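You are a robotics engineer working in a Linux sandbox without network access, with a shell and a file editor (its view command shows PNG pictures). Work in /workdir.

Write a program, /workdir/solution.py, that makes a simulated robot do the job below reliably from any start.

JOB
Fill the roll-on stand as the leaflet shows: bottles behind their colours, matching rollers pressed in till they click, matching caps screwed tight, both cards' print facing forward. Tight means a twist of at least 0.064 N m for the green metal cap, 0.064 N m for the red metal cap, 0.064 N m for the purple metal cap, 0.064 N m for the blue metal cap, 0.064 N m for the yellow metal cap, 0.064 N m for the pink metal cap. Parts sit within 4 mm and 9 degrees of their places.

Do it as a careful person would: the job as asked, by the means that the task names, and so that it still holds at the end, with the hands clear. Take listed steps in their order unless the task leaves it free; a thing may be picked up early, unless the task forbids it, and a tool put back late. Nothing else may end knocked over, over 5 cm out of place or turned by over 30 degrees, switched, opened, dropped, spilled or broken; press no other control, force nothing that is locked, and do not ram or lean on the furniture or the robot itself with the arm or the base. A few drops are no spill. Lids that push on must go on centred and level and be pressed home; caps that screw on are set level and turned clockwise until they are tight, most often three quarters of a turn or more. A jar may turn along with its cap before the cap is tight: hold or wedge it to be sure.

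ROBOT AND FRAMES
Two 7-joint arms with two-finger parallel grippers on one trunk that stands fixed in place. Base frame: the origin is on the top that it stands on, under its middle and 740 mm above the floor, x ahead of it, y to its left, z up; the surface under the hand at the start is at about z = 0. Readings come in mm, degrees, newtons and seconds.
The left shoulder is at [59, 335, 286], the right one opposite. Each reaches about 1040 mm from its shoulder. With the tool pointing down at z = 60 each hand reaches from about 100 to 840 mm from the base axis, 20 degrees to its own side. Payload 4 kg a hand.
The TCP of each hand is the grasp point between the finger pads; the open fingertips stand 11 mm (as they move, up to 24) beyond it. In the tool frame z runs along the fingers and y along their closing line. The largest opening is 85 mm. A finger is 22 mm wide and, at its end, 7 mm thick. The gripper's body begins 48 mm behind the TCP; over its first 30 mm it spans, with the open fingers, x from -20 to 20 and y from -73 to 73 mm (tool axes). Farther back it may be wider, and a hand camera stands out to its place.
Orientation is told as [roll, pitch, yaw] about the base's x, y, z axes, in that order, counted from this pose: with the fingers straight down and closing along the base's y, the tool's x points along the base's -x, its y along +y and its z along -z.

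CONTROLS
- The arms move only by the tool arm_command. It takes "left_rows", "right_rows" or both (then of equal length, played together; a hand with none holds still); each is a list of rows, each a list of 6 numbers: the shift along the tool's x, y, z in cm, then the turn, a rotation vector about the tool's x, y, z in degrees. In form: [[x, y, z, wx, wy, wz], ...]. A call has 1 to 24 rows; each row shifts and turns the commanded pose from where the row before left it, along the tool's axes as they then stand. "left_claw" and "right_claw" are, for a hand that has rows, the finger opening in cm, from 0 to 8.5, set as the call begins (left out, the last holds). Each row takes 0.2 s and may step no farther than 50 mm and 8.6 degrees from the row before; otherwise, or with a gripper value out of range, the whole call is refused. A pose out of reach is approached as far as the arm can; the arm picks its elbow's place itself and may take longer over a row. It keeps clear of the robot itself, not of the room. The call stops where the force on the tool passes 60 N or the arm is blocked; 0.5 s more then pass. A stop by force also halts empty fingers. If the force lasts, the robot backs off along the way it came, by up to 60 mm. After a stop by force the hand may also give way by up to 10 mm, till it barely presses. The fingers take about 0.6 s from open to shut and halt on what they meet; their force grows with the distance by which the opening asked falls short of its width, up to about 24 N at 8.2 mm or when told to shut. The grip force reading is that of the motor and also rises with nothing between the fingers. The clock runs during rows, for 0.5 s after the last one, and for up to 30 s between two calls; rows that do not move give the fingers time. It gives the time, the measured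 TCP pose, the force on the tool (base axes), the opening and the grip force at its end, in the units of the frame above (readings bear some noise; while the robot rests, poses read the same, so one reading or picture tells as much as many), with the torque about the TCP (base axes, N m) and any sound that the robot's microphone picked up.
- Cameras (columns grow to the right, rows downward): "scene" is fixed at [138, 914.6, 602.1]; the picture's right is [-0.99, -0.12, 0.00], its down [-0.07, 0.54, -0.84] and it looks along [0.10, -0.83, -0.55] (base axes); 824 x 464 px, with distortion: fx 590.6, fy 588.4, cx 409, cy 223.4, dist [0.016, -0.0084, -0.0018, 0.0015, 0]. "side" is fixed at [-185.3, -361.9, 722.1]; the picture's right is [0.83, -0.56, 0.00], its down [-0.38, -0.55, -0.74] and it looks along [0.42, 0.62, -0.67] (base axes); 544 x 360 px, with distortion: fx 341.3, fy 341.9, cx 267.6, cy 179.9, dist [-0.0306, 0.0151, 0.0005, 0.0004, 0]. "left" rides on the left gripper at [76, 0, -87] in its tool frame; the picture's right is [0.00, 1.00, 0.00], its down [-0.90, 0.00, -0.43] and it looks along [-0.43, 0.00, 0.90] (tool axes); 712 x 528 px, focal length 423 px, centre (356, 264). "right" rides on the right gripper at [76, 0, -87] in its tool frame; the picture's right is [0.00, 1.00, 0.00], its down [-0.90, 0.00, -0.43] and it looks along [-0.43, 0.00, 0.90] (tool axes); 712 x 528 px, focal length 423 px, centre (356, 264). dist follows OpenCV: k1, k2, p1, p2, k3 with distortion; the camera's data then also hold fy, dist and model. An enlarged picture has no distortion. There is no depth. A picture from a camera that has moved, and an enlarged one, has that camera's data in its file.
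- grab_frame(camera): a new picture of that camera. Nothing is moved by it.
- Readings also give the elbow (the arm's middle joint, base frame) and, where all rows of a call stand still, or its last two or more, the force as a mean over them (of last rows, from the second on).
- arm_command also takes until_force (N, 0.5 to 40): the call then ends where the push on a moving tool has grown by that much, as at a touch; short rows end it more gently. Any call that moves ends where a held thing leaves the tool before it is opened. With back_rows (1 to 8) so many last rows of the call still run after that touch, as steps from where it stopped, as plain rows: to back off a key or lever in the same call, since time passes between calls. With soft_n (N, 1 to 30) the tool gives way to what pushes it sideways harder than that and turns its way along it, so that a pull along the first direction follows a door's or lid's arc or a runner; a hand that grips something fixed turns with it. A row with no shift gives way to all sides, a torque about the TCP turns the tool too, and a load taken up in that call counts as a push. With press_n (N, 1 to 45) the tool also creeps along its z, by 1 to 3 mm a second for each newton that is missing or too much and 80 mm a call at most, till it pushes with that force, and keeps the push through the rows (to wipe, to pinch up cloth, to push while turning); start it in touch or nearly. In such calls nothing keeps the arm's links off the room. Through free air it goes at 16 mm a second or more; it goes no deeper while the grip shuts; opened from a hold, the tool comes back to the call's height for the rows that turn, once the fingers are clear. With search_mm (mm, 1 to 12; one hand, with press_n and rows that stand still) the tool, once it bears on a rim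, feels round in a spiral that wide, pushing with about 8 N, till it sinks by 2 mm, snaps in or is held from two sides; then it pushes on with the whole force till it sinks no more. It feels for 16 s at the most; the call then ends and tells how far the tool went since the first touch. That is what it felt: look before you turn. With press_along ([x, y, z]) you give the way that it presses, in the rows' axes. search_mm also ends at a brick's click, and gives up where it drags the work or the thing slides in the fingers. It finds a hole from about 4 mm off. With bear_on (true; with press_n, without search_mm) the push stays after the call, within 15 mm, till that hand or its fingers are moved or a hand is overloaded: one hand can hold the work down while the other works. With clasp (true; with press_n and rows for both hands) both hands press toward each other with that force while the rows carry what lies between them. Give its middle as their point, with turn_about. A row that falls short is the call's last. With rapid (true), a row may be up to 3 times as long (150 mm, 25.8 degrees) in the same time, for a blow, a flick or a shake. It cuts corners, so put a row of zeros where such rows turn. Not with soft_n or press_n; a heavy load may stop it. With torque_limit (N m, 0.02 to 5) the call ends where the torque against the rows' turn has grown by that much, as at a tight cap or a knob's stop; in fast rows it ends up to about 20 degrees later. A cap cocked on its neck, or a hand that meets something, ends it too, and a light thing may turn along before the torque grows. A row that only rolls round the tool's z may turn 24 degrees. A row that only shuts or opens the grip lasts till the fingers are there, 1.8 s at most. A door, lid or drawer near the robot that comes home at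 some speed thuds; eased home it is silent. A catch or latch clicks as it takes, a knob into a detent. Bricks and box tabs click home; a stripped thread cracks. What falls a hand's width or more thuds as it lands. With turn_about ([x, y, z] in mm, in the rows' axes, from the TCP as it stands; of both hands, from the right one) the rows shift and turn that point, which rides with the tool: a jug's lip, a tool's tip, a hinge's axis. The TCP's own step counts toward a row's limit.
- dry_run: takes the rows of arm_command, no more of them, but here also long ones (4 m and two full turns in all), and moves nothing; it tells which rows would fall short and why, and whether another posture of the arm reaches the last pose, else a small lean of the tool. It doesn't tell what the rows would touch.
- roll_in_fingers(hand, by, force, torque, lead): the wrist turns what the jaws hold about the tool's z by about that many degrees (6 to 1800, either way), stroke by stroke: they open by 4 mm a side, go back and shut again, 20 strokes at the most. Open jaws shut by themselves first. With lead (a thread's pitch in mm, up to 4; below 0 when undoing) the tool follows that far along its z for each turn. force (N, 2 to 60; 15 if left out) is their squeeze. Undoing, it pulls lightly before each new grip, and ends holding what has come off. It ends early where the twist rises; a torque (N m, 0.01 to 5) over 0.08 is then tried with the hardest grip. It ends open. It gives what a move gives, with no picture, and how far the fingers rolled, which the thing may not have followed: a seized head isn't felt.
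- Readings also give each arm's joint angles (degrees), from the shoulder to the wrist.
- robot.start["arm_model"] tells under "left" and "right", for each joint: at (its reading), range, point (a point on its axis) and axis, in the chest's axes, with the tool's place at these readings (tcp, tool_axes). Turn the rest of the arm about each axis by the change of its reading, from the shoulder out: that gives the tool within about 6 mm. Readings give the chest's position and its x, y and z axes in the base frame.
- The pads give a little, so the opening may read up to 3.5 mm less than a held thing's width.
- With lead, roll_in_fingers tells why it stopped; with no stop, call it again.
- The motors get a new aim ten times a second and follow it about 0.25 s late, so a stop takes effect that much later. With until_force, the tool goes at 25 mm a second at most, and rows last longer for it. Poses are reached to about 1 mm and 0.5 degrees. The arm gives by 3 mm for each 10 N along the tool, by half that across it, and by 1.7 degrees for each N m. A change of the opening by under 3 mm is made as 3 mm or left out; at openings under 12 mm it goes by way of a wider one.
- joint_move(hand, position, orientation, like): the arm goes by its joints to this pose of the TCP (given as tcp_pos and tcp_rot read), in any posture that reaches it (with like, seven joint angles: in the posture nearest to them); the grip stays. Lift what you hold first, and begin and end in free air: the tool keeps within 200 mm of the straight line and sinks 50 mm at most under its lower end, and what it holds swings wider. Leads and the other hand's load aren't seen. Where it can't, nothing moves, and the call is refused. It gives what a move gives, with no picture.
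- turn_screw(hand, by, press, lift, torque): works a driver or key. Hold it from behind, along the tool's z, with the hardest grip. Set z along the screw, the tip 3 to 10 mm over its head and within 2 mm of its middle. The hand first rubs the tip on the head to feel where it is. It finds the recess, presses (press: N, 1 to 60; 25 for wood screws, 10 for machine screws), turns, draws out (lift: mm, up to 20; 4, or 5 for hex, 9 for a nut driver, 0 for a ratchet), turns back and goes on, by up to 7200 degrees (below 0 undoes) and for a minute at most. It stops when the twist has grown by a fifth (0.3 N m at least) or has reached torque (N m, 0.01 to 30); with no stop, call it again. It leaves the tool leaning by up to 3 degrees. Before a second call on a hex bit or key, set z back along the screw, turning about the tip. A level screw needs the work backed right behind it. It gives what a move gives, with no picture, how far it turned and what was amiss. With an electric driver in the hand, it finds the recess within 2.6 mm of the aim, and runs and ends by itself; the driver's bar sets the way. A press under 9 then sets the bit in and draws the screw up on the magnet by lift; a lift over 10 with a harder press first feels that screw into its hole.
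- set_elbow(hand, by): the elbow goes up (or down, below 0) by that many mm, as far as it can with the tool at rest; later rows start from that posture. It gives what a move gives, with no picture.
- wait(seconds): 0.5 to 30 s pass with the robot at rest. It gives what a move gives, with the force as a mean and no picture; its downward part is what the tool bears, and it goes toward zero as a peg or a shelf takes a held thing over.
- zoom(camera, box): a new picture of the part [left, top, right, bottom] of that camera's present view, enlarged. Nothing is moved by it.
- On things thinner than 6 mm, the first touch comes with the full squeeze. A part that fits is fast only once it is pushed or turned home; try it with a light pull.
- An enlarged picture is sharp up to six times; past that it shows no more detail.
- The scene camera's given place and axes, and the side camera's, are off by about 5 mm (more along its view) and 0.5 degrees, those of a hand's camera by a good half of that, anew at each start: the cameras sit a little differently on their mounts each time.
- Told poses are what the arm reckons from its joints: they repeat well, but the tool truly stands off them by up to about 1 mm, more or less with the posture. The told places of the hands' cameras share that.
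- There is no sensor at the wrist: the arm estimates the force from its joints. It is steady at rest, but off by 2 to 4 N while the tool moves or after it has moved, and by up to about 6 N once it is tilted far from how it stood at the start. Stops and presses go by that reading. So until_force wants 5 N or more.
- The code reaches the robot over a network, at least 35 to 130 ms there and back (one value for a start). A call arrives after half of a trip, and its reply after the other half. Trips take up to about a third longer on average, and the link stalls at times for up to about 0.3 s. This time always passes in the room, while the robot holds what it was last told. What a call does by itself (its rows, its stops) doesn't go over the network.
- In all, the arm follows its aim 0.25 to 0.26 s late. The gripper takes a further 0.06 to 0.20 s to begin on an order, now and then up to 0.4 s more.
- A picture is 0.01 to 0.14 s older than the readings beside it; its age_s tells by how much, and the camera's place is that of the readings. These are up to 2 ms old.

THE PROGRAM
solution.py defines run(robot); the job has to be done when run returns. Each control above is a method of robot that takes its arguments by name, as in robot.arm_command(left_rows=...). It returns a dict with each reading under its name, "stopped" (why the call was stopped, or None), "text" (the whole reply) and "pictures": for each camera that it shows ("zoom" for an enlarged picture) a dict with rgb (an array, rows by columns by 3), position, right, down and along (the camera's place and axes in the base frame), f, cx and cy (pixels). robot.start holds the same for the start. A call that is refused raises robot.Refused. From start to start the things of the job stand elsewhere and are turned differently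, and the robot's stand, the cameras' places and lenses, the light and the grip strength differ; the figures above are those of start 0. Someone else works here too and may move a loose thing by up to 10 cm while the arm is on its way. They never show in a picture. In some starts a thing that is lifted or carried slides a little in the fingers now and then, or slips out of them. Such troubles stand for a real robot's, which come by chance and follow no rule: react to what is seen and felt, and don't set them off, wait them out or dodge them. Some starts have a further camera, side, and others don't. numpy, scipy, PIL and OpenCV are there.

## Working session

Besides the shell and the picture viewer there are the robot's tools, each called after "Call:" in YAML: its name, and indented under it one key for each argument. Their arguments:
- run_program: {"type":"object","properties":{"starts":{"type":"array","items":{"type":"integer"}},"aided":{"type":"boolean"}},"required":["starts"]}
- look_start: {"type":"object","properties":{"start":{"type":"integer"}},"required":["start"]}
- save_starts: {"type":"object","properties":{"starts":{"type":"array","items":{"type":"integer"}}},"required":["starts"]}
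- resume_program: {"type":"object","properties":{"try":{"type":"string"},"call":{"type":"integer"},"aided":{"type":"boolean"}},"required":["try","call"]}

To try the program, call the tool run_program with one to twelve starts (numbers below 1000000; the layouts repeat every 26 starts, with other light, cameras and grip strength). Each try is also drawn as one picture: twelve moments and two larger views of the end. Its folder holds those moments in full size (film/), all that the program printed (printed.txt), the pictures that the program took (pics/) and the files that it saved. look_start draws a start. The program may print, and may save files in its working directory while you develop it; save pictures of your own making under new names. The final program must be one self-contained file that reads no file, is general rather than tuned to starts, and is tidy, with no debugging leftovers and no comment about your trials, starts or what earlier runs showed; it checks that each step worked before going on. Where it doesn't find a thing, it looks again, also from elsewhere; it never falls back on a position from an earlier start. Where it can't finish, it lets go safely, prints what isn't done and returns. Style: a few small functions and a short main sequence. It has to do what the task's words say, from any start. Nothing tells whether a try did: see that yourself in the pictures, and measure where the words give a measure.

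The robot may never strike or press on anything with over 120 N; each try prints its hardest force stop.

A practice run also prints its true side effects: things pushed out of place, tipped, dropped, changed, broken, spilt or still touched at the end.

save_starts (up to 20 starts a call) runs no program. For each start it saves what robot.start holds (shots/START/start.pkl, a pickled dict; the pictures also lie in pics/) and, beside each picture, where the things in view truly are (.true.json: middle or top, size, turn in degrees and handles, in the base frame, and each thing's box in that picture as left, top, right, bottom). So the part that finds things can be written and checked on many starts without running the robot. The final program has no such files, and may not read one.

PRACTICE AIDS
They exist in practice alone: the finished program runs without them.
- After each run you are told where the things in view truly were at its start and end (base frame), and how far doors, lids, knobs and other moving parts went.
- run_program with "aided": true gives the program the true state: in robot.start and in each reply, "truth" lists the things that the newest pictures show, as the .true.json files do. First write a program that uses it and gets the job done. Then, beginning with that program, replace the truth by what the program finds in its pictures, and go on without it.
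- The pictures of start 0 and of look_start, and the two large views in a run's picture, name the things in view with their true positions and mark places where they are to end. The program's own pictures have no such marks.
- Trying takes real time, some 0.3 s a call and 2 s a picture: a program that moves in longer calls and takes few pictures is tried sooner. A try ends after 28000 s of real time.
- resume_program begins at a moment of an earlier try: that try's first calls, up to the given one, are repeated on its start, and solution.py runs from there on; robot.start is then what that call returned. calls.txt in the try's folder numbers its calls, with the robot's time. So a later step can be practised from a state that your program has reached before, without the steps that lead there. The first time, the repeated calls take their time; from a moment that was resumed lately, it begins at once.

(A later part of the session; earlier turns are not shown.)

```bash
cd /workdir && ls && cat build.sh && wc -l src/* && cat src/a_base.py src/b_things.py
```

```text
__pycache__
build.sh
dev
pics
runs
shots
solution.py
src
start0
#!/bin/bash
cd /workdir; cat src/[a-y]_*.py "$@" dev/hooks.py > solution.py; python3 -m py_compile solution.py
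   83 src/a_base.py
  106 src/b_things.py
  179 src/c_vision.py
  170 src/d_arm.py
  128 src/e_cell.py
  177 src/f_scene.py
  190 src/g_job.py
  110 src/h_steps.py
 1143 total
"""Fills the roll-on stand: bottles, rollers, caps, then the two cards.

Lengths are in mm and angles in degrees. A pose is a 4x4 matrix in the base frame. A hand's pose
has the tool's axes and its origin at the fingertips. A part's pose has its origin at the part's
middle and its z along the axis that ends up pointing up.
"""
from dataclasses import dataclass
from itertools import chain, combinations, groupby, islice, product

import cv2
import numpy as np
from numpy.linalg import inv, norm
from scipy.optimize import least_squares

# ---------------------------------------------------------------- geometry

UP = np.array([0.0, 0.0, 1.0])
DOWN = np.diag([-1.0, 1.0, -1.0, 1.0])


def shift(x=0.0, y=0.0, z=0.0):
    pose = np.eye(4)
    pose[:3, 3] = x, y, z
    return pose


def turn(x=0.0, y=0.0, z=0.0):
    """The turn with this rotation vector."""
    pose = np.eye(4)
    pose[:3, :3] = cv2.Rodrigues(np.radians([x, y, z]))[0]
    return pose


def place(x, y, z, yaw=0.0, pitch=0.0):
    return shift(x, y, z) @ turn(z=yaw) @ turn(y=pitch)


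def above(pose, height):
    return shift(z=height) @ pose


def nudged(pose, by, turned):
    """The pose shifted, and turned about its own origin, along the axes that it is given in."""
    return shift(*(pose[:3, 3] + by)) @ turned @ shift(*-pose[:3, 3]) @ pose


def rotation_vector(pose):
    return np.degrees(cv2.Rodrigues(pose[:3, :3])[0].ravel())


def apply(pose, points):
    return np.asarray(points) @ pose[:3, :3].T + pose[:3, 3]


def wrap(angle):
    return (angle + 180) % 360 - 180


def bearing(vector):
    return np.degrees(np.arctan2(vector[1], vector[0]))


def heading(angle):
    return np.array([np.cos(np.radians(angle)), np.sin(np.radians(angle)), 0.0])


def grid(*axes):
    return np.array(list(product(*axes)), float)


def balls(centres, radius):
    return np.c_[centres, np.broadcast_to(radius, len(centres))]


def box(width, depth, low, high):
    return grid((-width / 2, width / 2), (-depth / 2, depth / 2), (low, high))


def revolved(*rings):
    """Points on rings (radius, z) about the z axis."""
    return np.array([radius * heading(a) + z * UP for radius, z in rings for a in range(0, 360, 15)])


# ---------------------------------------------------------------- the things of the job

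# For each colour: its hue, how far from that it may lie, and its least saturation.
HUES = {"green": (141, 22, 0.3), "red": (0, 10, 0.4), "purple": (274, 22, 0.36), "blue": (218, 20, 0.42),
        "yellow": (49, 8, 0.57), "pink": (335, 12, 0.3), "wood": (31, 11, 0.3)}
COLOURS = ("green", "red", "purple", "blue", "yellow", "pink")


@dataclass(eq=False)
class Kind:
    name: str
    pieces: np.ndarray  # convex sets of points that show in colour
    solid: np.ndarray  # balls that cover it
    rests: tuple = ()  # the heights and pitches at which it can rest on the table
    turns: tuple = (0,)  # the turns about its z that leave it the same
    grips: list = ()  # hand poses in its frame
    width: float = 0  # the opening that holds it
    depth: float = 0  # how far it goes into or over its seat


def pieces(*sets):
    return np.array([np.resize(points, (max(map(len, sets)), 3)) for points in sets])


def slab(width, depth, heights, radius):
    """Balls that fill a rectangle at each of the heights."""
    sides = [np.linspace(-1, 1, int(s / radius / 1.3) + 1) * max(s / 2 - 0.7 * radius, 0) for s in (width, depth)]
    return balls(grid(*sides, heights), radius)


def round_grips(radius, bite, middle, leans):
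    """Grips from above and, for a part that lies, such that the fingers just clear the table."""
    grips = []
    for lean in leans:
        rise = max(1.2 + 11 * abs(heading(lean)[0]) - radius, -6) if abs(lean) > 30 else 0
        along = bite - rise * np.tan(np.radians(abs(lean))) if abs(lean) < 60 else middle
        grips.append(place(np.sign(lean) * rise, 0, along, 0, lean) @ DOWN)
    return grips


def card_grips(bite):
    return [place(0, 0, bite, yaw, lean) @ DOWN for yaw in (0, 180) for lean in (0, 20, -20, 35, -35)]


ANY_TURN = range(0, 360, 15)
ASLANT, ACROSS = (-35, -45, -55), (-70, -90, -110, 70, 90, 110)
BAND_NORMALS = np.array([heading(corner + a) for corner in range(0, 360, 90) for a in (0.1, 30, 60, 89.9)] * 2)
BAND = 8.05 * np.sign(BAND_NORMALS) + 2.05 * BAND_NORMALS + np.repeat([-5.4 * UP, 15.4 * UP], 16, 0)
BOTTLE = Kind("bottle", pieces(BAND),
              balls(grid((0,), (0,), (-22, -9, 3, 14, 26)), (14, 14, 14, 14, 8)), ((33.5, 0), (10, 90)),
              (0, 90, 180, 270), round_grips(10, 4.5, 0, (0, 20, -20, 35) + ASLANT + ACROSS), 20, 24)
ROLLER = Kind("roller", pieces(revolved((3.5, -9.9), (4.4, -8.5), (6, -3), (6, 5.4), (4.7, 6.9))),
              balls(grid((0,), (0,), (-4, 4)), 7), ((6.1, 90),),
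              ANY_TURN, round_grips(6.1, -1, 2, ASLANT + ACROSS), 12.4, 5)
CAP = Kind("cap", pieces(revolved((9.3, -15.1), (9.25, 13.7), (7.75, 15.1))),
           balls(grid((0,), (0,), (-9, -3, 3, 9)), 10.5), ((15, 0), (9.5, 90)),
           ANY_TURN, round_grips(9.5, -3, 0, (0, 20, -20, 35, 135) + ASLANT + ACROSS), 18.7, 20)
HEADER = Kind("card", (), slab(140, 2, range(-68, 70, 8), 7), grips=card_grips(59), width=2, depth=24)
PRICE = Kind("card", pieces(box(90, 2, -27, 27)), slab(90, 2, range(-20, 21, 8), 7),
             grips=card_grips(15), width=2, depth=24)
RACK = Kind("rack", pieces(box(104, 64, 18, 18)), slab(104, 64, (9,), 11), ((0, 0),))

# The holder's and the stand's frames lie on the table under their middles, y toward their backs.
HOLDER = Kind("holder", pieces(box(90, 2, 30, 59) - (0, 17, 0), box(160, 66, 0, 30)), slab(160, 66, (9, 21), 11), ((0, 0),))
STAND_TOP = 32.0
POCKETS = dict(zip(COLOURS, grid((26, -22), (-48, 0, 48))[:, ::-1]))
LABELS = np.array([grid((x - 17, x + 17), (y - 27, y - 15), (STAND_TOP,)) for x, y in POCKETS.values()])
STAND = Kind("stand", LABELS, slab(160, 136, (10, 22), 11))

# The leaflet's frame lies on the table under the middle of its lower edge, y toward the wall. Its
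# solid takes in the wall and what the neighbours keep on either side of the workplace.
SHEET = turn(x=60)
PANEL = apply(SHEET, [np.vstack([box(26, 9, 0, 0), revolved((7, 0)) + (0, 15, 0)]) + (x, y, 0)
                      for y in (74, 37.5) for x in (88, 124.5, 161)])
LEAFLET = Kind("leaflet", PANEL, np.vstack([
    balls(apply(SHEET, grid(range(-198, 199, 22), range(20, 300, 21), (-12,))), 19),
    balls(apply(SHEET, grid([*range(-900, -409, 49), *range(660, 900, 49)], range(0, 300, 48), (-20,))), 42),
    balls(grid(range(-800, -439, 40), (-235, -205, -175), (40,)), 42), balls([(0, 100225, 300)], 100000)]))
WORKPLACE = np.array([(-420, -560), (520, 120)])


class Thing:
    """A thing and where it is: by itself, or on the thing that it stands in."""

    def __init__(self, kind, *colours, name=None, base=None, local=None, seat=None):
        self.kind, self.colours, self.name = kind, colours, name or f"{colours[0]} {kind.name}"
        self.base, self.local, self.seat, self.last_seen = base, local, seat, np.array([300.0, 0, 0])

    @property
    def pose(self):
        if self.base is None:
            return self.local
        return None if self.base.pose is None else self.base.pose @ self.local

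    def put(self, pose, base=None):
        self.base, self.local = base, pose if base is None else inv(base.pose) @ pose
        if pose is not None:
            self.last_seen = pose[:3, 3]

    def points(self):
        return apply(self.pose, self.kind.pieces)

    def solid(self, pose=None):
        return balls(apply(self.pose if pose is None else pose, self.kind.solid[:, :3]), self.kind.solid[:, 3])
```

```bash
cd /workdir && cat src/c_vision.py src/d_arm.py
```

```text
# ---------------------------------------------------------------- pictures

DIRECTIONS = np.array([heading(a)[:2] for a in range(0, 360, 15)])


class Camera:
    """What is learnt about a camera: its colour cast and how far it sits off its told place."""

    def __init__(self, name, picture):
        self.name, self.f, self.size = name, picture["f"], np.array(picture["rgb"].shape[1::-1])
        pixels = picture["rgb"][::4, ::4].reshape(-1, 3).astype(float)
        top = pixels.max(1)
        grey = pixels[(np.ptp(pixels, axis=1) < 0.2 * top) & (top > 50) & (top < 245)]
        self.gains = np.median(grey.mean(1, keepdims=True) / grey, 0).astype(np.float32)
        self.offset = np.eye(4)


class View:
    """One picture, kept as the outlines of its coloured patches."""

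    def __init__(self, camera, picture, slip=0.0):
        self.camera, self.f = camera, picture["f"]
        self.centre, self.size = np.array([picture["cx"], picture["cy"]]), np.array(picture["rgb"].shape[1::-1])
        u, _, vt = np.linalg.svd(np.c_[picture["right"], picture["down"], picture["along"]])
        self.told = shift(*(picture["position"] - slip))
        self.told[:3, :3] = u @ vt
        smooth = cv2.GaussianBlur(picture["rgb"].astype(np.float32), (0, 0), 0.7)
        hue, saturation, value = cv2.split(cv2.cvtColor(smooth * camera.gains, cv2.COLOR_RGB2HSV))
        self.patches, self.value = {}, np.clip(value, 0, 255).astype(np.uint8)
        for colour, (middle, width, least) in HUES.items():
            mask = (np.abs(wrap(hue - middle)) < width) & (saturation > least) & (saturation * value > 18)
            found = cv2.findContours(mask.astype(np.uint8), cv2.RETR_EXTERNAL, cv2.CHAIN_APPROX_NONE)[0]
            self.patches[colour] = [c[:, 0] + 0.5 for c in found if cv2.contourArea(c) >= 4]

    @property
    def pose(self):
        return self.told @ self.camera.offset

    def project(self, points):
        pose = self.pose
        local = (points - pose[:3, 3]) @ pose[:3, :3]
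        return local[..., :2] / np.maximum(local[..., 2:], 1.0) * self.f + self.centre

    def lift(self, pixels, height):
        """Where the rays through these pixels come down to a height."""
        pose = self.pose
        rays = np.c_[(pixels - self.centre) / self.f, np.ones(len(pixels))] @ pose[:3, :3].T
        return pose[:3, 3] + rays * ((height - pose[2, 3]) / np.minimum(rays[:, 2], -0.02))[:, None]

    def spots(self, colour, height):
        """Middle and area of each patch of a colour, taken to lie level at a height."""
        spots = []
        for patch in self.patches[colour]:
            hull = cv2.convexHull(self.lift(patch, height)[:, :2].astype(np.float32))
            m = cv2.moments(hull)
            if m["m00"] > 0:
                spots.append((m["m10"] / m["m00"], m["m01"] / m["m00"], m["m00"]))
        return np.reshape(spots, (-1, 3))

    def outline(self, kind, pose):
        """A kind's pieces at a pose. Of a bottle's label only what faces the camera shows."""
        if kind is not BOTTLE:
            return apply(pose, kind.pieces)
        rays = apply(inv(pose), self.pose[:3, 3]) - BAND
        facing = (rays * BAND_NORMALS).sum(1) / norm(rays, axis=1)
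        return apply(pose, [np.where(facing[:, None] > 0.03, BAND, BAND[facing.argmax()])])

    def extents(self, shape):
        """How far each convex piece (a set of points) reaches in each direction of the picture."""
        return (self.project(shape) @ DIRECTIONS.T).max(1)

    def scale(self, shape):
        """Pixels per mm at the pieces."""
        return self.f / max((shape.mean((0, 1)) - self.told[:3, 3]) @ self.told[:3, 2], 1.0)

    def measure(self, shape, colours, slack):
        """The extents of the colours within slack of the pieces; NaN where they run on beyond."""
        seen = np.full((len(shape), len(DIRECTIONS)), np.nan)
        limits, speck = self.extents(shape) + slack * self.scale(shape) + 3, 12 * self.scale(shape) ** 2
        for i, colour in enumerate(colours):
            pixels = np.vstack([p for p in self.patches[colour] if cv2.contourArea(np.float32(p)) > speck] + [np.zeros((0, 2))])
            reach = pixels @ DIRECTIONS.T
            near = (reach <= limits[i]).all(1)
            if near.sum() >= 6:
                pixels, reach = pixels[near], reach[near]
                cut = (reach > limits[i] - 1.5).any(1) | (pixels < 2).any(1) | (pixels > self.size - 2).any(1)
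                seen[i] = np.where(cut[reach.argmax(0)], np.nan, reach.max(0) + 0.5)
        return seen

    def share(self, shape, colours, tolerance=0.8):
        """How much of the pieces' outline the picture bears out."""
        off = self.extents(shape) - self.measure(shape, colours, tolerance + 2)
        return np.mean(abs(np.nan_to_num(off, nan=1e9)) < tolerance * self.scale(shape) + 0.7)


def fit(shape, colours, guess, spread, views, slacks=(8, 3, 1.5)):
    """Fits shape(x, view), one convex piece per colour, to the outlines in the views.

    Returns x and, for each view, the share of the shape's outline that the picture bears out.
    """
    guess = x = np.array(guess, float)

    def costs(x, seen, tolerance):
        shapes = [shape(x, view) for view in views]
        off = np.nan_to_num([(view.extents(p) - s) / (tolerance * view.scale(p) + 0.7)
                             for view, p, s in zip(views, shapes, seen)]).ravel()
        return np.r_[np.sign(off) * np.sqrt(np.log1p(off ** 2)), (x - guess) / spread]

    for slack in slacks:
        seen = [view.measure(shape(x, view), colours, slack) for view in views]
        x = least_squares(costs, x, args=(seen, slack / 5), method="lm", xtol=1e-4, ftol=1e-4).x
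    return x, np.array([view.share(shape(x, view), colours) for view in views])


def refit(thing, pose, views, spread=(4, 4, 0.2, 10), slacks=(8, 3, 1.5)):
    """The pose, shifted and turned about the vertical, that fits the views, and their shares."""
    def moved(x):
        return nudged(pose, x[:3], turn(z=x[3]))

    x, shares = fit(lambda x, view: view.outline(thing.kind, moved(x)), thing.colours, np.zeros(4), spread, views, slacks)
    return moved(x), shares


def right_way_round(thing, pose, view):
    """A lying part's pose, end for end if the finer shape of its outline is better met so."""
    def misfit(pose):
        shape = view.outline(thing.kind, pose)
        off = (view.extents(shape) - view.measure(shape, thing.colours, 2)) / view.scale(shape)
        return np.minimum(abs(np.nan_to_num(off, nan=1)), 1).mean()

    fits = [refit(thing, pose @ turn(y=a), [view], (4, 4, 0.3, 10), (6, 2, 1)) for a in (0, 180)]
    note('ends', [round(misfit(f[0]), 2) for f in fits])
    return min(fits, key=lambda f: misfit(f[0]))


def find_pattern(thing, views):
    """The pose that lays six pieces, one of each colour, on the patches of the views, or None."""
    marks, best, found = thing.kind.pieces.mean(1), 3.3, None
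    for view in views:
        spots = [view.spots(colour, mark[2]) for colour, mark in zip(COLOURS, marks)]
        spots = [s[(s[:, 2] > 90) & (s[:, 2] < 1300), :2] for s in spots]
        for i, j in combinations(range(6), 2):
            for a, b in product(spots[i], spots[j]):
                if abs(norm(a - b) - norm((marks[i] - marks[j])[:2])) < 6:
                    yaw = bearing(b - a) - bearing(marks[j] - marks[i])
                    turned = apply(turn(z=yaw), marks)[:, :2]
                    origin = (a + b - turned[i] - turned[j]) / 2
                    gaps = np.array([norm(s - m - origin, axis=1).min(initial=99) for s, m in zip(spots, turned)])
                    hits = np.maximum(1 - (gaps / 6) ** 2, 0).sum()
                    if hits > best:
                        best, found = hits, (place(*origin, 0, yaw), [view])
    return found and refit(thing, *found)[0]


def sightings(thing, views, allowed):
    """Poses at which the views show the thing, each with a score that takes two views to pass 0.6."""
    shape = thing.kind.pieces
    size = norm(np.ptp(shape[0], axis=0))
    for height, pitch in thing.kind.rests:
        middle = shift(*-(shape[0].min(0) + shape[0].max(0)) / 2)
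        level = height - (turn(y=pitch) @ middle)[2, 3]
        spots = [view.spots(thing.colours[0], level) for view in views]
        spots = [s[(s[:, 2] > size ** 2 / 14) & (s[:, 2] < size ** 2), :2] for s in spots]
        if thing.kind is BOTTLE:
            rays = [s - view.pose[:2, 3] for view, s in zip(views, spots)]
            spots = [s + 6 * r / norm(r, axis=1, keepdims=True) for s, r in zip(spots, rays)]
        tried, reach = [], 4 + size / 10
        for spot in np.vstack(spots):
            near = [(view, s[norm(s - spot, axis=1).argmin()]) for view, s in zip(views, spots)
                    if norm(s - spot, axis=1).min(initial=99) < reach]
            if allowed(spot) and all(norm(spot - other) > reach for other in tried):
                tried.append(spot)
                seen_by, centre = [view for view, _ in near], np.median([s for _, s in near], 0)
                poses = [place(*centre, level, yaw, pitch) @ middle for yaw in range(0, 360, 15)]
                pose = max(poses, key=lambda p: sum(view.share(view.outline(thing.kind, p), thing.colours, 2) for view in seen_by))
                pose, shares = refit(thing, pose, seen_by, slacks=(5, 2))
                yield np.sort(shares)[-2:].sum() / 2 + 0.03 * (shares > 0.6).sum(), pose


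# ---------------------------------------------------------------- one arm

TO_TCP = shift(z=-24)
MOUNT = shift(76.3, 0, -110.5) @ turn(y=-25.5) @ turn(z=90)
UPPER_ARM, FOREARM, HAND = 421.0, 314.5, 333.5
STILL = [0.0] * 6
NO_BALLS = np.zeros((0, 4))


def hand_boxes(opening):
    """The gripper as boxes (low corner, high corner) in the hand's frame, mirrored in y."""
    y = opening / 2
    return np.array([[(-11, y, -38), (11, y + 6.5, 0)], [(-7, y, -44), (7, y + 13, -6.5)],
                     [(-20, 0, -72), (20, y + 28, -44)], [(-20, 0, -110), (20, 75, -65)],
                     [(-53, 0, -146), (101, 18, -110)], [(35, 0, -194), (81, 42, -162)]], float)


def links(shoulder, elbow, hand):
    """Balls along the upper arm, the forearm and the wrist."""
    wrist, palm = apply(hand, [(0, 0, -HAND), (0, 0, -140)])
    lines = [(shoulder + 0.35 * (elbow - shoulder), elbow, 7), (elbow, wrist, 8), (wrist, palm, 7)]
    return balls(np.vstack([np.linspace(*line) for line in lines]), [48] * 15 + [42] * 7)


class Arm:
    """Moves one arm and its camera, and keeps track of the pose that it was last sent to."""

    def __init__(self, robot, side):
        self.robot, self.side, self.sign = robot, side, 1 if side == "left" else -1
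        self.shoulder = np.array([60.0, 330.0 * self.sign, 286.0])
        self.read(robot.start)
        self.aim, self.claw, self.load = self.pose, self.opening, NO_BALLS
        picture = robot.start["pictures"][side]
        self.camera = Camera(side, picture)
        self.slip = picture["position"] - (self.pose @ MOUNT)[:3, 3]

    def read(self, reply):
        roll, pitch, yaw = reply[f"{self.side}_tcp_rot"]
        self.pose = place(*reply[f"{self.side}_tcp_pos"], yaw, pitch) @ turn(x=roll) @ DOWN @ inv(TO_TCP)
        self.push = reply[f"{self.side}_contact_force"][2]
        self.opening = reply[f"{self.side}_opening"]
        self.joints = reply[f"{self.side}_joint angles"]
        self.elbow = np.array(reply[f"{self.side}_elbow"], float)
        self.text = reply["text"]

    def elbow_for(self, hand):
        """The elbow's highest place for a pose of the hand, or None if that is out of reach."""
        line = apply(hand, (0, 0, -HAND)) - self.shoulder
        span = norm(line)
        if not 252 < span < 725 or norm(line[:2]) < 150:
            return None
        along, line = (UPPER_ARM ** 2 - FOREARM ** 2 + span ** 2) / (2 * span), line / span
        across = UP - line * line[2]
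        elbow = along * line + np.sqrt(UPPER_ARM ** 2 - along ** 2) * across / norm(across)
        bend = (span * line - elbow) @ hand[:3, 2] / FOREARM
        return self.shoulder + elbow if bend > np.cos(np.radians(111)) else None

    def body(self):
        """Balls over the moving parts of the arm as it stands."""
        hand = apply(self.pose, [(0, 0, -20), (0, 0, -80), (80, 0, -125), (58, 0, -178)])
        return np.vstack([links(self.shoulder, self.elbow, self.pose), balls(hand, [45, 80, 32, 50])])

    def posture(self, hand=None):
        """The wrist's bearing and radius, the tips' height, the tool's lean (2) and its spin."""
        pose = self.aim if hand is None else hand
        wrist, axis = apply(pose, (0, 0, -HAND)) - self.shoulder, np.cross(-UP, pose[:3, 2])
        lean = axis / max(norm(axis), 1e-9) * np.degrees(np.arctan2(norm(axis), -pose[2, 2]))
        spin = wrap(bearing((turn(*-lean) @ pose)[:3, 0]) - bearing(wrist))
        if hand is None:
            spin += 360 * round((-self.sign * self.joints[6] - spin) / 360)
        return np.array([bearing(wrist), norm(wrist[:2]), pose[2, 3], lean[0], lean[1], spin])

    def hand_at(self, around, radius, height, lean_x, lean_y, spin):
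        """The pose for a posture, with the radius brought within reach."""
        hand = turn(lean_x, lean_y) @ turn(z=around + spin + 180) @ DOWN
        rise = height - HAND * hand[2, 2] - self.shoulder[2]
        radius = np.clip(radius, *np.sqrt(np.maximum(np.array([254, 723]) ** 2 - rise ** 2, 160 ** 2)))
        hand[:3, 3] = self.shoulder + radius * heading(around) + HAND * hand[:3, 2]
        hand[2, 3] = height
        return hand

    def effort(self, a, b):
        """About how many rows lie between two postures."""
        d = b - a
        way = norm([np.radians(d[0]) * (a[1] + b[1]) / 2, d[1], d[2]]) + 5 * norm(d[3:5])
        return max(way / 42, norm([d[3], d[4], d[0] + d[5]]) / 8.2)

    def glide(self, a, b):
        """Poses from one posture to another, the wrist going straight where its column lets it."""
        poses, arc = [], min(abs(b[0] - a[0]) / 180, 0.95)
        for t in np.linspace(0, 1, int(self.effort(a, b)) + 2)[1:]:
            now = a + (b - a) * t
            now[1] = np.sinc(arc) / ((1 - t) * np.sinc(arc * (1 - t)) / a[1] + t * np.sinc(arc * t) / b[1])
            poses.append(self.hand_at(*now))
        return poses

    def rows(self, path, longest=48.0, widest=8.5):
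        rows, last = [], self.aim @ TO_TCP
        for pose in path:
            step, last = inv(last) @ pose @ TO_TCP, pose @ TO_TCP
            move, spin = step[:3, 3], rotation_vector(step)
            only_rolls = norm(move) + norm(spin[:2]) < 1e-4
            count = int(max(norm(move) / longest, norm(spin) / (max(widest, 21) if only_rolls else widest))) + 1
            for _ in range(count):
                rows.append(np.round([*(move / count / 10), *(spin / count)], 5).tolist())
                move = move @ turn(*spin / count)[:3, :3]
        return rows

    def can_follow(self, path):
        corners = path[::-1][::len(path) // 24 + 1][::-1]
        reply = self.robot.dry_run(**{f"{self.side}_rows": self.rows(corners, 4000, 180)})
        return "fall short" not in reply["text"]

    def play(self, path, claw=None, rest=0, **options):
        """Goes through the poses; False if the arm was stopped on the way."""
        rows = self.rows(path) + [STILL] * rest
        if claw is not None:
            self.claw, options[f"{self.side}_claw"] = claw, claw / 10
        for first in range(0, len(rows), 24):
            reply = self.robot.arm_command(**{f"{self.side}_rows": rows[first:first + 24]}, **options)
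            self.read(reply)
            if reply["stopped"] or "out of reach" in self.text:
                self.aim = self.pose
                return False
        self.aim = path[-1]
        return True

    def grip(self, claw):
        self.play([self.aim], claw, rest=1)

    def move(self, path, claw=None):
        """Goes through free air, and learns from where the hand ends how far its aim is off."""
        arrived = self.play(path, claw, rest=1)
        error = inv(self.aim) @ self.pose
        self.aim = self.aim @ shift(*0.6 * error[:3, 3]) @ turn(*0.6 * rotation_vector(error))
        return arrived

    def settle(self, hand):
        for _ in range(3):
            if norm((self.pose - hand)[:2, 3]) < 0.6 and abs((self.pose - hand)[2, 3]) < 1.0:
                break
            self.move([hand])

    def raise_elbow(self):
        best = self.elbow_for(self.pose)
        if best is not None and norm(best - self.elbow) > 80:
            self.read(self.robot.set_elbow(hand=self.side, by=300))

    def zoom(self, low, high):
        picture = self.robot.zoom(camera=self.side, box=np.rint([*low, *high]).astype(int).tolist())["pictures"]["zoom"]
        self.slip = 0.85 * self.slip + 0.15 * (picture["position"] - (self.pose @ MOUNT)[:3, 3])
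        return picture

    def picture(self, points, margin):
        """A view from the hand's camera, enlarged around the points."""
        local = apply(inv(self.pose @ MOUNT), np.reshape(points, (-1, 3)))
        size, pixels = self.camera.size, local[:, :2] / local[:, 2:] * self.camera.f
        span = np.ptp(pixels, axis=0) + 2 * margin * self.camera.f / local[:, 2].mean()
        half = size / 2 * np.clip((span / size).max(), 1 / 6, 1)
        middle = np.clip((pixels.min(0) + pixels.max(0) + size) / 2, half, size - half)
        return View(self.camera, self.zoom(middle - half, middle + half), self.slip)

    def panorama(self):
        """All that the hand's camera sees, put together from four enlarged quarters."""
        half = self.camera.size // 2
        quarters = [[self.zoom(half * (i, j), half * (i + 1, j + 1)) for i in (0, 1)] for j in (0, 1)]
        whole = np.vstack([np.hstack([quarter["rgb"] for quarter in row]) for row in quarters])
        return View(self.camera, dict(quarters[0][0], rgb=whole), self.slip)
```

```bash
cd /workdir && cat src/e_cell.py src/f_scene.py
```

```text
# ---------------------------------------------------------------- both arms among the obstacles

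ROBOT = np.vstack([balls(grid((60,), (-330, 330), range(10, 330, 20)), 50),
                   balls([(0, 0, 10), (0, 0, 30), (0, 0, 55), (-80, 0, 98)], [50, 48, 42, 36]),
                   balls(grid(range(-100, 61, 16), (-14, 14), (86,)), 21),
                   balls(np.linspace((0, 0, 100), (-160, 0, 750), 30), 26)])


def gap(some, others):
    distances = norm(some[:, None, :3] - others[:, :3], axis=2) - some[:, 3:] - others[:, 3]
    return distances.min(initial=999.0)


class Cell:
    """Plans and makes the moves of both arms among what is known to be in the way."""

    def __init__(self, robot, things):
        self.arms, self.things = [Arm(robot, "right"), Arm(robot, "left")], things
        self.ready, self.floor = self.arms, 0.0

    def solids(self, *left_out):
        return np.vstack([ROBOT] + [t.solid() for t in self.things if t.pose is not None and t not in left_out])

    def clearance(self, arm, hand, opening, solids, load=NO_BALLS):
        """How far the arm stays from the solids at a pose; load is balls in the hand's frame."""
        elbow, boxes = arm.elbow_for(hand), hand_boxes(opening)
        middles, halves = boxes.mean(1), (boxes[:, 1] - boxes[:, 0]) / 2
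        lowest = hand[2, 3] + middles @ np.r_[hand[2, 0], -abs(hand[2, 1]), hand[2, 2]] - halves @ abs(hand[2, :3])
        if elbow is None or (lowest < self.floor + np.array([0, 0, 5, 5, 5, 5])).any():
            return -999.0
        local = apply(inv(hand), solids[:, :3])
        near = norm(local + (0, 0, 90), axis=1) - solids[:, 3] < 290
        local, radii = local[near], solids[near, 3]
        mirrored = np.c_[local[:, 0], abs(local[:, 1]), local[:, 2]]
        outside = norm(np.maximum(abs(mirrored[:, None] - middles) - halves, 0), axis=2).min(1) - radii
        arm_balls = links(arm.shoulder, elbow, hand)
        tall = solids[solids[:, 2] + solids[:, 3] > arm_balls[:, 2].min() - 70]
        return min(outside.min(initial=999.0), gap(arm_balls, tall), gap(load, balls(local, radii)))

    def route(self, arm, goal, opening, solids, load=NO_BALLS, start=None):
        """The lowest clear way to a pose, as a list of poses, or None."""
        first, end = arm.posture(start), arm.posture(goal)
        ends = [self.clearance(arm, p, opening, solids, load) for p in (arm.hand_at(*first), goal)]
        lowest = 0 if norm((goal - arm.hand_at(*first))[:2, 3]) < 40 else 120
        for height, reach in product((lowest, 155, 200, 260, 330, 400), (999, 520, 300)):
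            vias = [np.r_[p[0], min(p[1], reach), max(p[2], height), p[3:]] for p in (first, end)]
            stops = [first] + [v for v, p in zip(vias, (first, end)) if norm(v - p) > 1] + [end]
            path = [pose for a, b in zip(stops, stops[1:]) for pose in arm.glide(a, b)][:-1] + [goal]
            needs = [min(14, *ends) - 1 if i < 3 else max(min(14, *ends) - 1, 1) for i in range(len(path))]
            if all(self.clearance(arm, p, opening, solids, load) >= n for p, n in zip(path, needs)):
                return path
        return None

    def make_way(self, arm, path):
        """Takes the other arm away from where this one is to go."""
        other = self.arms[1 - self.arms.index(arm)]
        swept = np.vstack([np.vstack([links(arm.shoulder, arm.elbow_for(p), p), balls([apply(p, (0, 0, -90))], 105)])
                           for p in path[::-2] if arm.elbow_for(p) is not None])
        room, now = gap(other.body(), swept), other.posture()
        if room > 30 or self.floor > 300:
            return
        options = []
        for around, radius in product(range(-30, 151, 20), (250, 450)):
            posture = np.array([around * other.sign, radius, 340, 0, 0, np.clip(now[5], -120, 120)])
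            hand = other.hand_at(*posture)
            body = np.vstack([links(other.shoulder, other.elbow_for(hand), hand), balls([apply(hand, (0, 0, -90))], 105)])
            options.append((min(gap(body, swept), 150) - other.effort(now, posture) - radius / 20, gap(body, swept), hand))
        for _, gained, hand in sorted(options, key=lambda option: -option[0])[:8]:
            way = self.route(other, hand, other.claw, np.vstack([self.solids(), arm.body()]), other.load) if gained > room + 10 else None
            if way and other.can_follow(way):
                self.follow(other, way)
                return

    def follow(self, arm, path, claw=None):
        """Goes along a path, and lifts the elbow again whenever the tool's spin has drawn it aside."""
        begin = 0
        for i, pose in enumerate(path, 1):
            if i == len(path) or (abs(wrap(arm.posture(pose)[5] - arm.posture()[5])) > 110 and i < len(path) - 3):
                if not arm.move(path[begin:i], claw):
                    return False
                begin = i
                arm.raise_elbow()
        return True

    def travel(self, arm, goal, claw=None, then=()):
        """Goes to a pose, if the arm can get there and go on through the poses in then."""
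        path = self.route(arm, goal, max(arm.claw, arm.opening) if claw is None else claw, self.solids(), arm.load)
        if path is None:
            return False
        self.make_way(arm, path + list(then))
        return arm.can_follow(path + list(then)) and self.follow(arm, path, claw)

    def in_sight(self, eye, target, solids):
        solids = solids[(solids[:, 3] < 200) & (norm(solids[:, :3] - target, axis=1) > 22)]
        line = eye - target
        along = np.clip((solids[:, :3] - target) @ line / (line @ line), 0, 1)
        return (norm(solids[:, :3] - target - along[:, None] * line, axis=1) - solids[:, 3]).min() > 7

    def viewpoints(self, arm, points, distance, slant, side):
        """Poses from which the arm's camera takes in the points, each with its cost."""
        target, now = points.mean(0), arm.posture()
        for around, askew, tilt, steeper in product(range(0, 360, 30), (0, -50, 50), (0, -22, 22), (0, -10, 14)):
            hand = place(0, 0, 0, around + 180 + askew, tilt) @ DOWN
            eye = target + distance * place(0, 0, 0, around, slant + steeper)[:3, 2]
            hand[:3, 3] = eye - hand[:3, :3] @ MOUNT[:3, 3]
            local = apply(inv(hand @ MOUNT), points)
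            u, v = (local[:, :2] / local[:, 2:]).T
            if abs(u).max() < 0.76 and -0.56 < v.min() and v.max() < 0.13 and arm.elbow_for(hand) is not None:
                posture = arm.posture(hand)
                cost = arm.effort(now, posture) + abs(askew) / 12 + abs(tilt) / 4 + abs(steeper) / 3
                if abs(posture[5]) < 145:
                    yield cost + (0 if side is None else abs(wrap(around - side)) / 3), arm, hand

    def face(self, points, distance, arms=None, slant=28, side=None, through=()):
        """Brings a camera to where it sees the points from about that far; gives its arm, or None."""
        points, solids = np.reshape(points, (-1, 3)), self.solids()
        for farther in (1, 1.4, 2):
            options = [o for arm in arms or self.ready for o in self.viewpoints(arm, points, distance * farther, slant, side)]
            tries = 0
            for _, arm, hand in sorted(options, key=lambda option: option[0]):
                if (tries < 6 and self.in_sight((hand @ MOUNT)[:3, 3], points.mean(0), self.solids(*through))
                        and self.clearance(arm, hand, max(arm.claw, arm.opening), solids, arm.load) > 14):
                    tries += 1
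                    if self.travel(arm, hand):
                        return arm
        return None


# ---------------------------------------------------------------- finding the things

# Spots of the workplace in the leaflet's frame, each with the side from which it is looked at.
OVERVIEW = [(270, -130, -90), (20, -130, -90), (-230, -110, -90), (-230, -300, 60), (20, -330, 90), (270, -320, 120)]
CLOSER = [(x, y, side + x / 3) for side in (0, 180) for x, y in grid(range(-300, 401, 175), (-90, -340))]


class Scene(Cell):
    """Finds the things of the job and keeps track of them."""

    def __init__(self, robot):
        self.stand = Thing(STAND, *COLOURS, name="stand")
        self.leaflet = Thing(LEAFLET, *COLOURS, name="leaflet")
        self.holder = Thing(HOLDER, "yellow", "wood", name="card holder")
        self.bottles, self.rollers, self.caps = (
            [Thing(kind, colour, seat=shift(*POCKETS[colour], height)) for colour in COLOURS]
            for kind, height in ((BOTTLE, 41.5), (ROLLER, 80), (CAP, 83)))
        self.cards = [Thing(HEADER, name="header card", base=self.holder, local=shift(0, 17, 80), seat=shift(0, 55.5, 83)),
                      Thing(PRICE, "yellow", name="price card", base=self.holder, local=shift(0, -17, 32), seat=shift(0, -60, 35))]
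        self.loose = [self.holder, Thing(RACK, "wood")] + self.bottles + self.rollers + self.caps
        super().__init__(robot, [self.stand, self.leaflet] + self.loose + self.cards)
        self.first_views = [View(Camera(name, p), p) for name, p in robot.start["pictures"].items()]

    def may_lie_at(self, spot):
        """Whether a spot is in the workplace, and neither under the leaflet nor on the stand."""
        bench, stand = (apply(inv(thing.pose), (*spot, 0))[:2] for thing in (self.leaflet, self.stand))
        inside = (WORKPLACE[0] < bench).all() and (bench < WORKPLACE[1]).all()
        return inside and (bench[1] < 0 or abs(bench[0]) > 210) and (abs(stand) > (80, 68)).any()

    def views_of(self, spots, distance):
        for x, y, side in spots:
            arm = self.face((x, y, 0), distance, slant=40, side=side)
            if arm:
                yield arm.panorama()

    def on_bench(self, spots):
        pose = self.leaflet.pose
        return [(*apply(pose, (x, y, 0))[:2], side + bearing(pose[:3, 0])) for x, y, side in spots]

    def find_furniture(self):
        """Finds the stand and the leaflet, looking round from high up if need be."""
        self.floor, views = 315, self.first_views
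        for arm in self.arms:
            arm.move([above(arm.pose, max(345 - arm.pose[2, 3], 0))])
            arm.raise_elbow()
        more = self.views_of(grid((300, 450), (0, -400, 300), (180,)), 600)
        while views:
            for thing in (self.stand, self.leaflet):
                if thing.pose is None:
                    thing.put(find_pattern(thing, views))
            if self.stand.pose is not None and self.leaflet.pose is not None:
                return True
            views = list(islice(more, 1))
        return False

    def calibrate(self, arm):
        """Finds how the camera sits on the hand, by rolling the hand round above the stand's labels."""
        middle = self.stand.pose[:3, 3] + STAND_TOP * UP
        for tilt in (0, 20, -20, 35):
            axis = place(*middle, bearing(arm.shoulder - middle), tilt)
            poses = [axis @ place(0, 0, height, spin) @ DOWN for height, spin in
                     ((180, -110), (180, 0), (180, 110), (85, 110), (85, 0), (85, -110))]
            if all(arm.elbow_for(pose) is not None for pose in poses):
                break
        views = [arm.picture(self.stand.points(), 12) for pose in poses if self.travel(arm, pose)]
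        stand = find_pattern(self.stand, views[-1:])
        if len(views) < 4 or stand is None:
            return False

        def shape(x, view):
            sag = x[9:].reshape(-1, 3)[views.index(view)]
            remount = view.pose @ inv(shift(*x[3:6]) @ turn(*x[6:9])) @ inv(view.pose)
            return apply(remount @ shift(*sag) @ stand @ place(x[0], x[1], 0, x[2]), LABELS)

        spread = [9, 9, 9, 3, 3, 3, 0.5, 0.5, 0.5] + [0.15] * 3 * len(views)
        x, shares = fit(shape, COLOURS, np.zeros(len(spread)), spread, views, (14, 6, 3, 1.5))
        note('calibrate', arm.side, x[:9].round(2).tolist(), x[9:].round(1).tolist(), shares.round(2).tolist())
        self.stand.put(stand @ place(x[0], x[1], 0, x[2]))
        if shares.min() > 0.4:
            arm.camera.offset = arm.camera.offset @ shift(*x[3:6]) @ turn(*x[6:9])
        return shares.min() > 0.4

    def locate(self, thing, views, more):
        """Finds a thing in the views; looks closer at what might be it, and takes more views."""
        checked = []
        while True:
            found = sorted(sightings(thing, views, self.may_lie_at), key=lambda f: -f[0])
            note('locate', thing.name, [(round(float(s), 2), p[:2, 3].round().tolist()) for s, p in found[:3]])
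            if found and found[0][0] > (0.6 if len(thing.colours) > 1 else 0.75):
                thing.put(found[0][1])
                return True
            doubtful = [pose for score, pose in found if score > 0.25 and len(checked) < 6
                        and sum(norm(pose[:2, 3] - spot) < 25 for spot in checked) < 2]
            if doubtful:
                pose = doubtful[0]
                checked.append(pose[:2, 3])
                side = bearing(-pose[:3, 1]) + 60 * (len(checked) % 2) - 30
                arm = self.face(apply(pose, thing.kind.pieces), 280, slant=36, side=side, through=[self.holder] + self.cards)
                views += [arm.picture(apply(pose, thing.kind.pieces), 40)] if arm else []
            elif fresh := list(islice(more, 1)):
                views += fresh
            else:
                return False

    def survey(self):
        if not self.find_furniture():
            return False
        self.floor = 175
        views = list(self.views_of(self.on_bench(OVERVIEW), 450))
        for thing in (self.stand, self.leaflet):
            pose = find_pattern(thing, views)
            if pose is not None:
                thing.put(refit(thing, pose, views)[0])
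        more = self.views_of(self.on_bench(CLOSER), 360)
        self.locate(self.holder, views, more)
        self.floor = 75
        self.ready = [arm for arm in self.arms if self.calibrate(arm) or self.calibrate(arm)]
        for thing in self.loose[1:] if self.ready else ():
            self.locate(thing, views, more)
        self.floor = 0
        return bool(self.ready)

    def look_for(self, thing, spot):
        """Finds a thing anew: first round the spot where it was last, then all over the workplace."""
        thing.put(None)
        self.floor, side = 75, bearing(-self.leaflet.pose[:3, 1])
        more = chain(self.views_of([(*spot[:2], side + a) for a in (40, -60, 160)], 330),
                     self.views_of(self.on_bench(OVERVIEW + CLOSER), 400))
        if thing is self.stand:
            poses = (find_pattern(thing, [view]) for view in more)
            thing.put(next((pose for pose in poses if pose is not None), None))
        else:
            self.locate(thing, list(islice(more, 2)), more)
        self.floor = 0
        return thing.pose is not None

    def check(self, arm, thing):
        """Takes a thing's exact place from where the camera is; False if it isn't about there."""
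        view = arm.picture(thing.points(), 14)
        lying = abs(thing.pose[2, 2]) < 0.5 and thing.kind is not BOTTLE
        pose, (share,) = right_way_round(thing, thing.pose, view) if lying else refit(thing, thing.pose, [view])
        note('check', thing.name, pose[:3, 3], (pose - thing.pose)[:3, 3], rotation_vector(pose @ inv(thing.pose)), round(share, 2))
        if share > 0.5:
            thing.put(pose)
        return share > 0.5

    def inspect(self, thing):
        """Has a close look at a thing, and looks for it if it has gone."""
        for _ in range(3):
            if thing.pose is not None:
                side = bearing(-thing.pose[:3, 1]) if thing is self.holder else None
                slant = 32 if thing.kind in (BOTTLE, HOLDER) else 12
                arm = self.face(thing.points(), 240, slant=slant, side=side, through=[thing] + self.cards * (thing is self.holder))
                if arm is None or self.check(arm, thing):
                    return True
            if not self.look_for(thing, thing.last_seen):
                return False
        return False

    def check_stand(self, arm):
        """Takes the stand's exact place from its labels and bottles; False if it isn't about there."""
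        pose = above(self.stand.pose, -self.stand.pose[2, 3])
        bottles = [bottle for bottle in self.bottles if bottle.base is self.stand]
        view = arm.picture(self.stand.points(), 16)

        def shape(x, view):
            stand = nudged(pose, x[:3], turn(z=x[3]))
            return pieces(*apply(stand, LABELS), *(view.outline(BOTTLE, stand @ b.local)[0] for b in bottles))

        colours = COLOURS + tuple(bottle.colours[0] for bottle in bottles)
        x, (share,) = fit(shape, colours, np.zeros(4), (1.5, 1.5, 0.4, 1.5), [view], (5, 2, 1))
        note('stand', x, round(share, 2))
        if share > 0.25:
            self.stand.put(nudged(pose, x[:3], turn(z=x[3])))
        return share > 0.25
```

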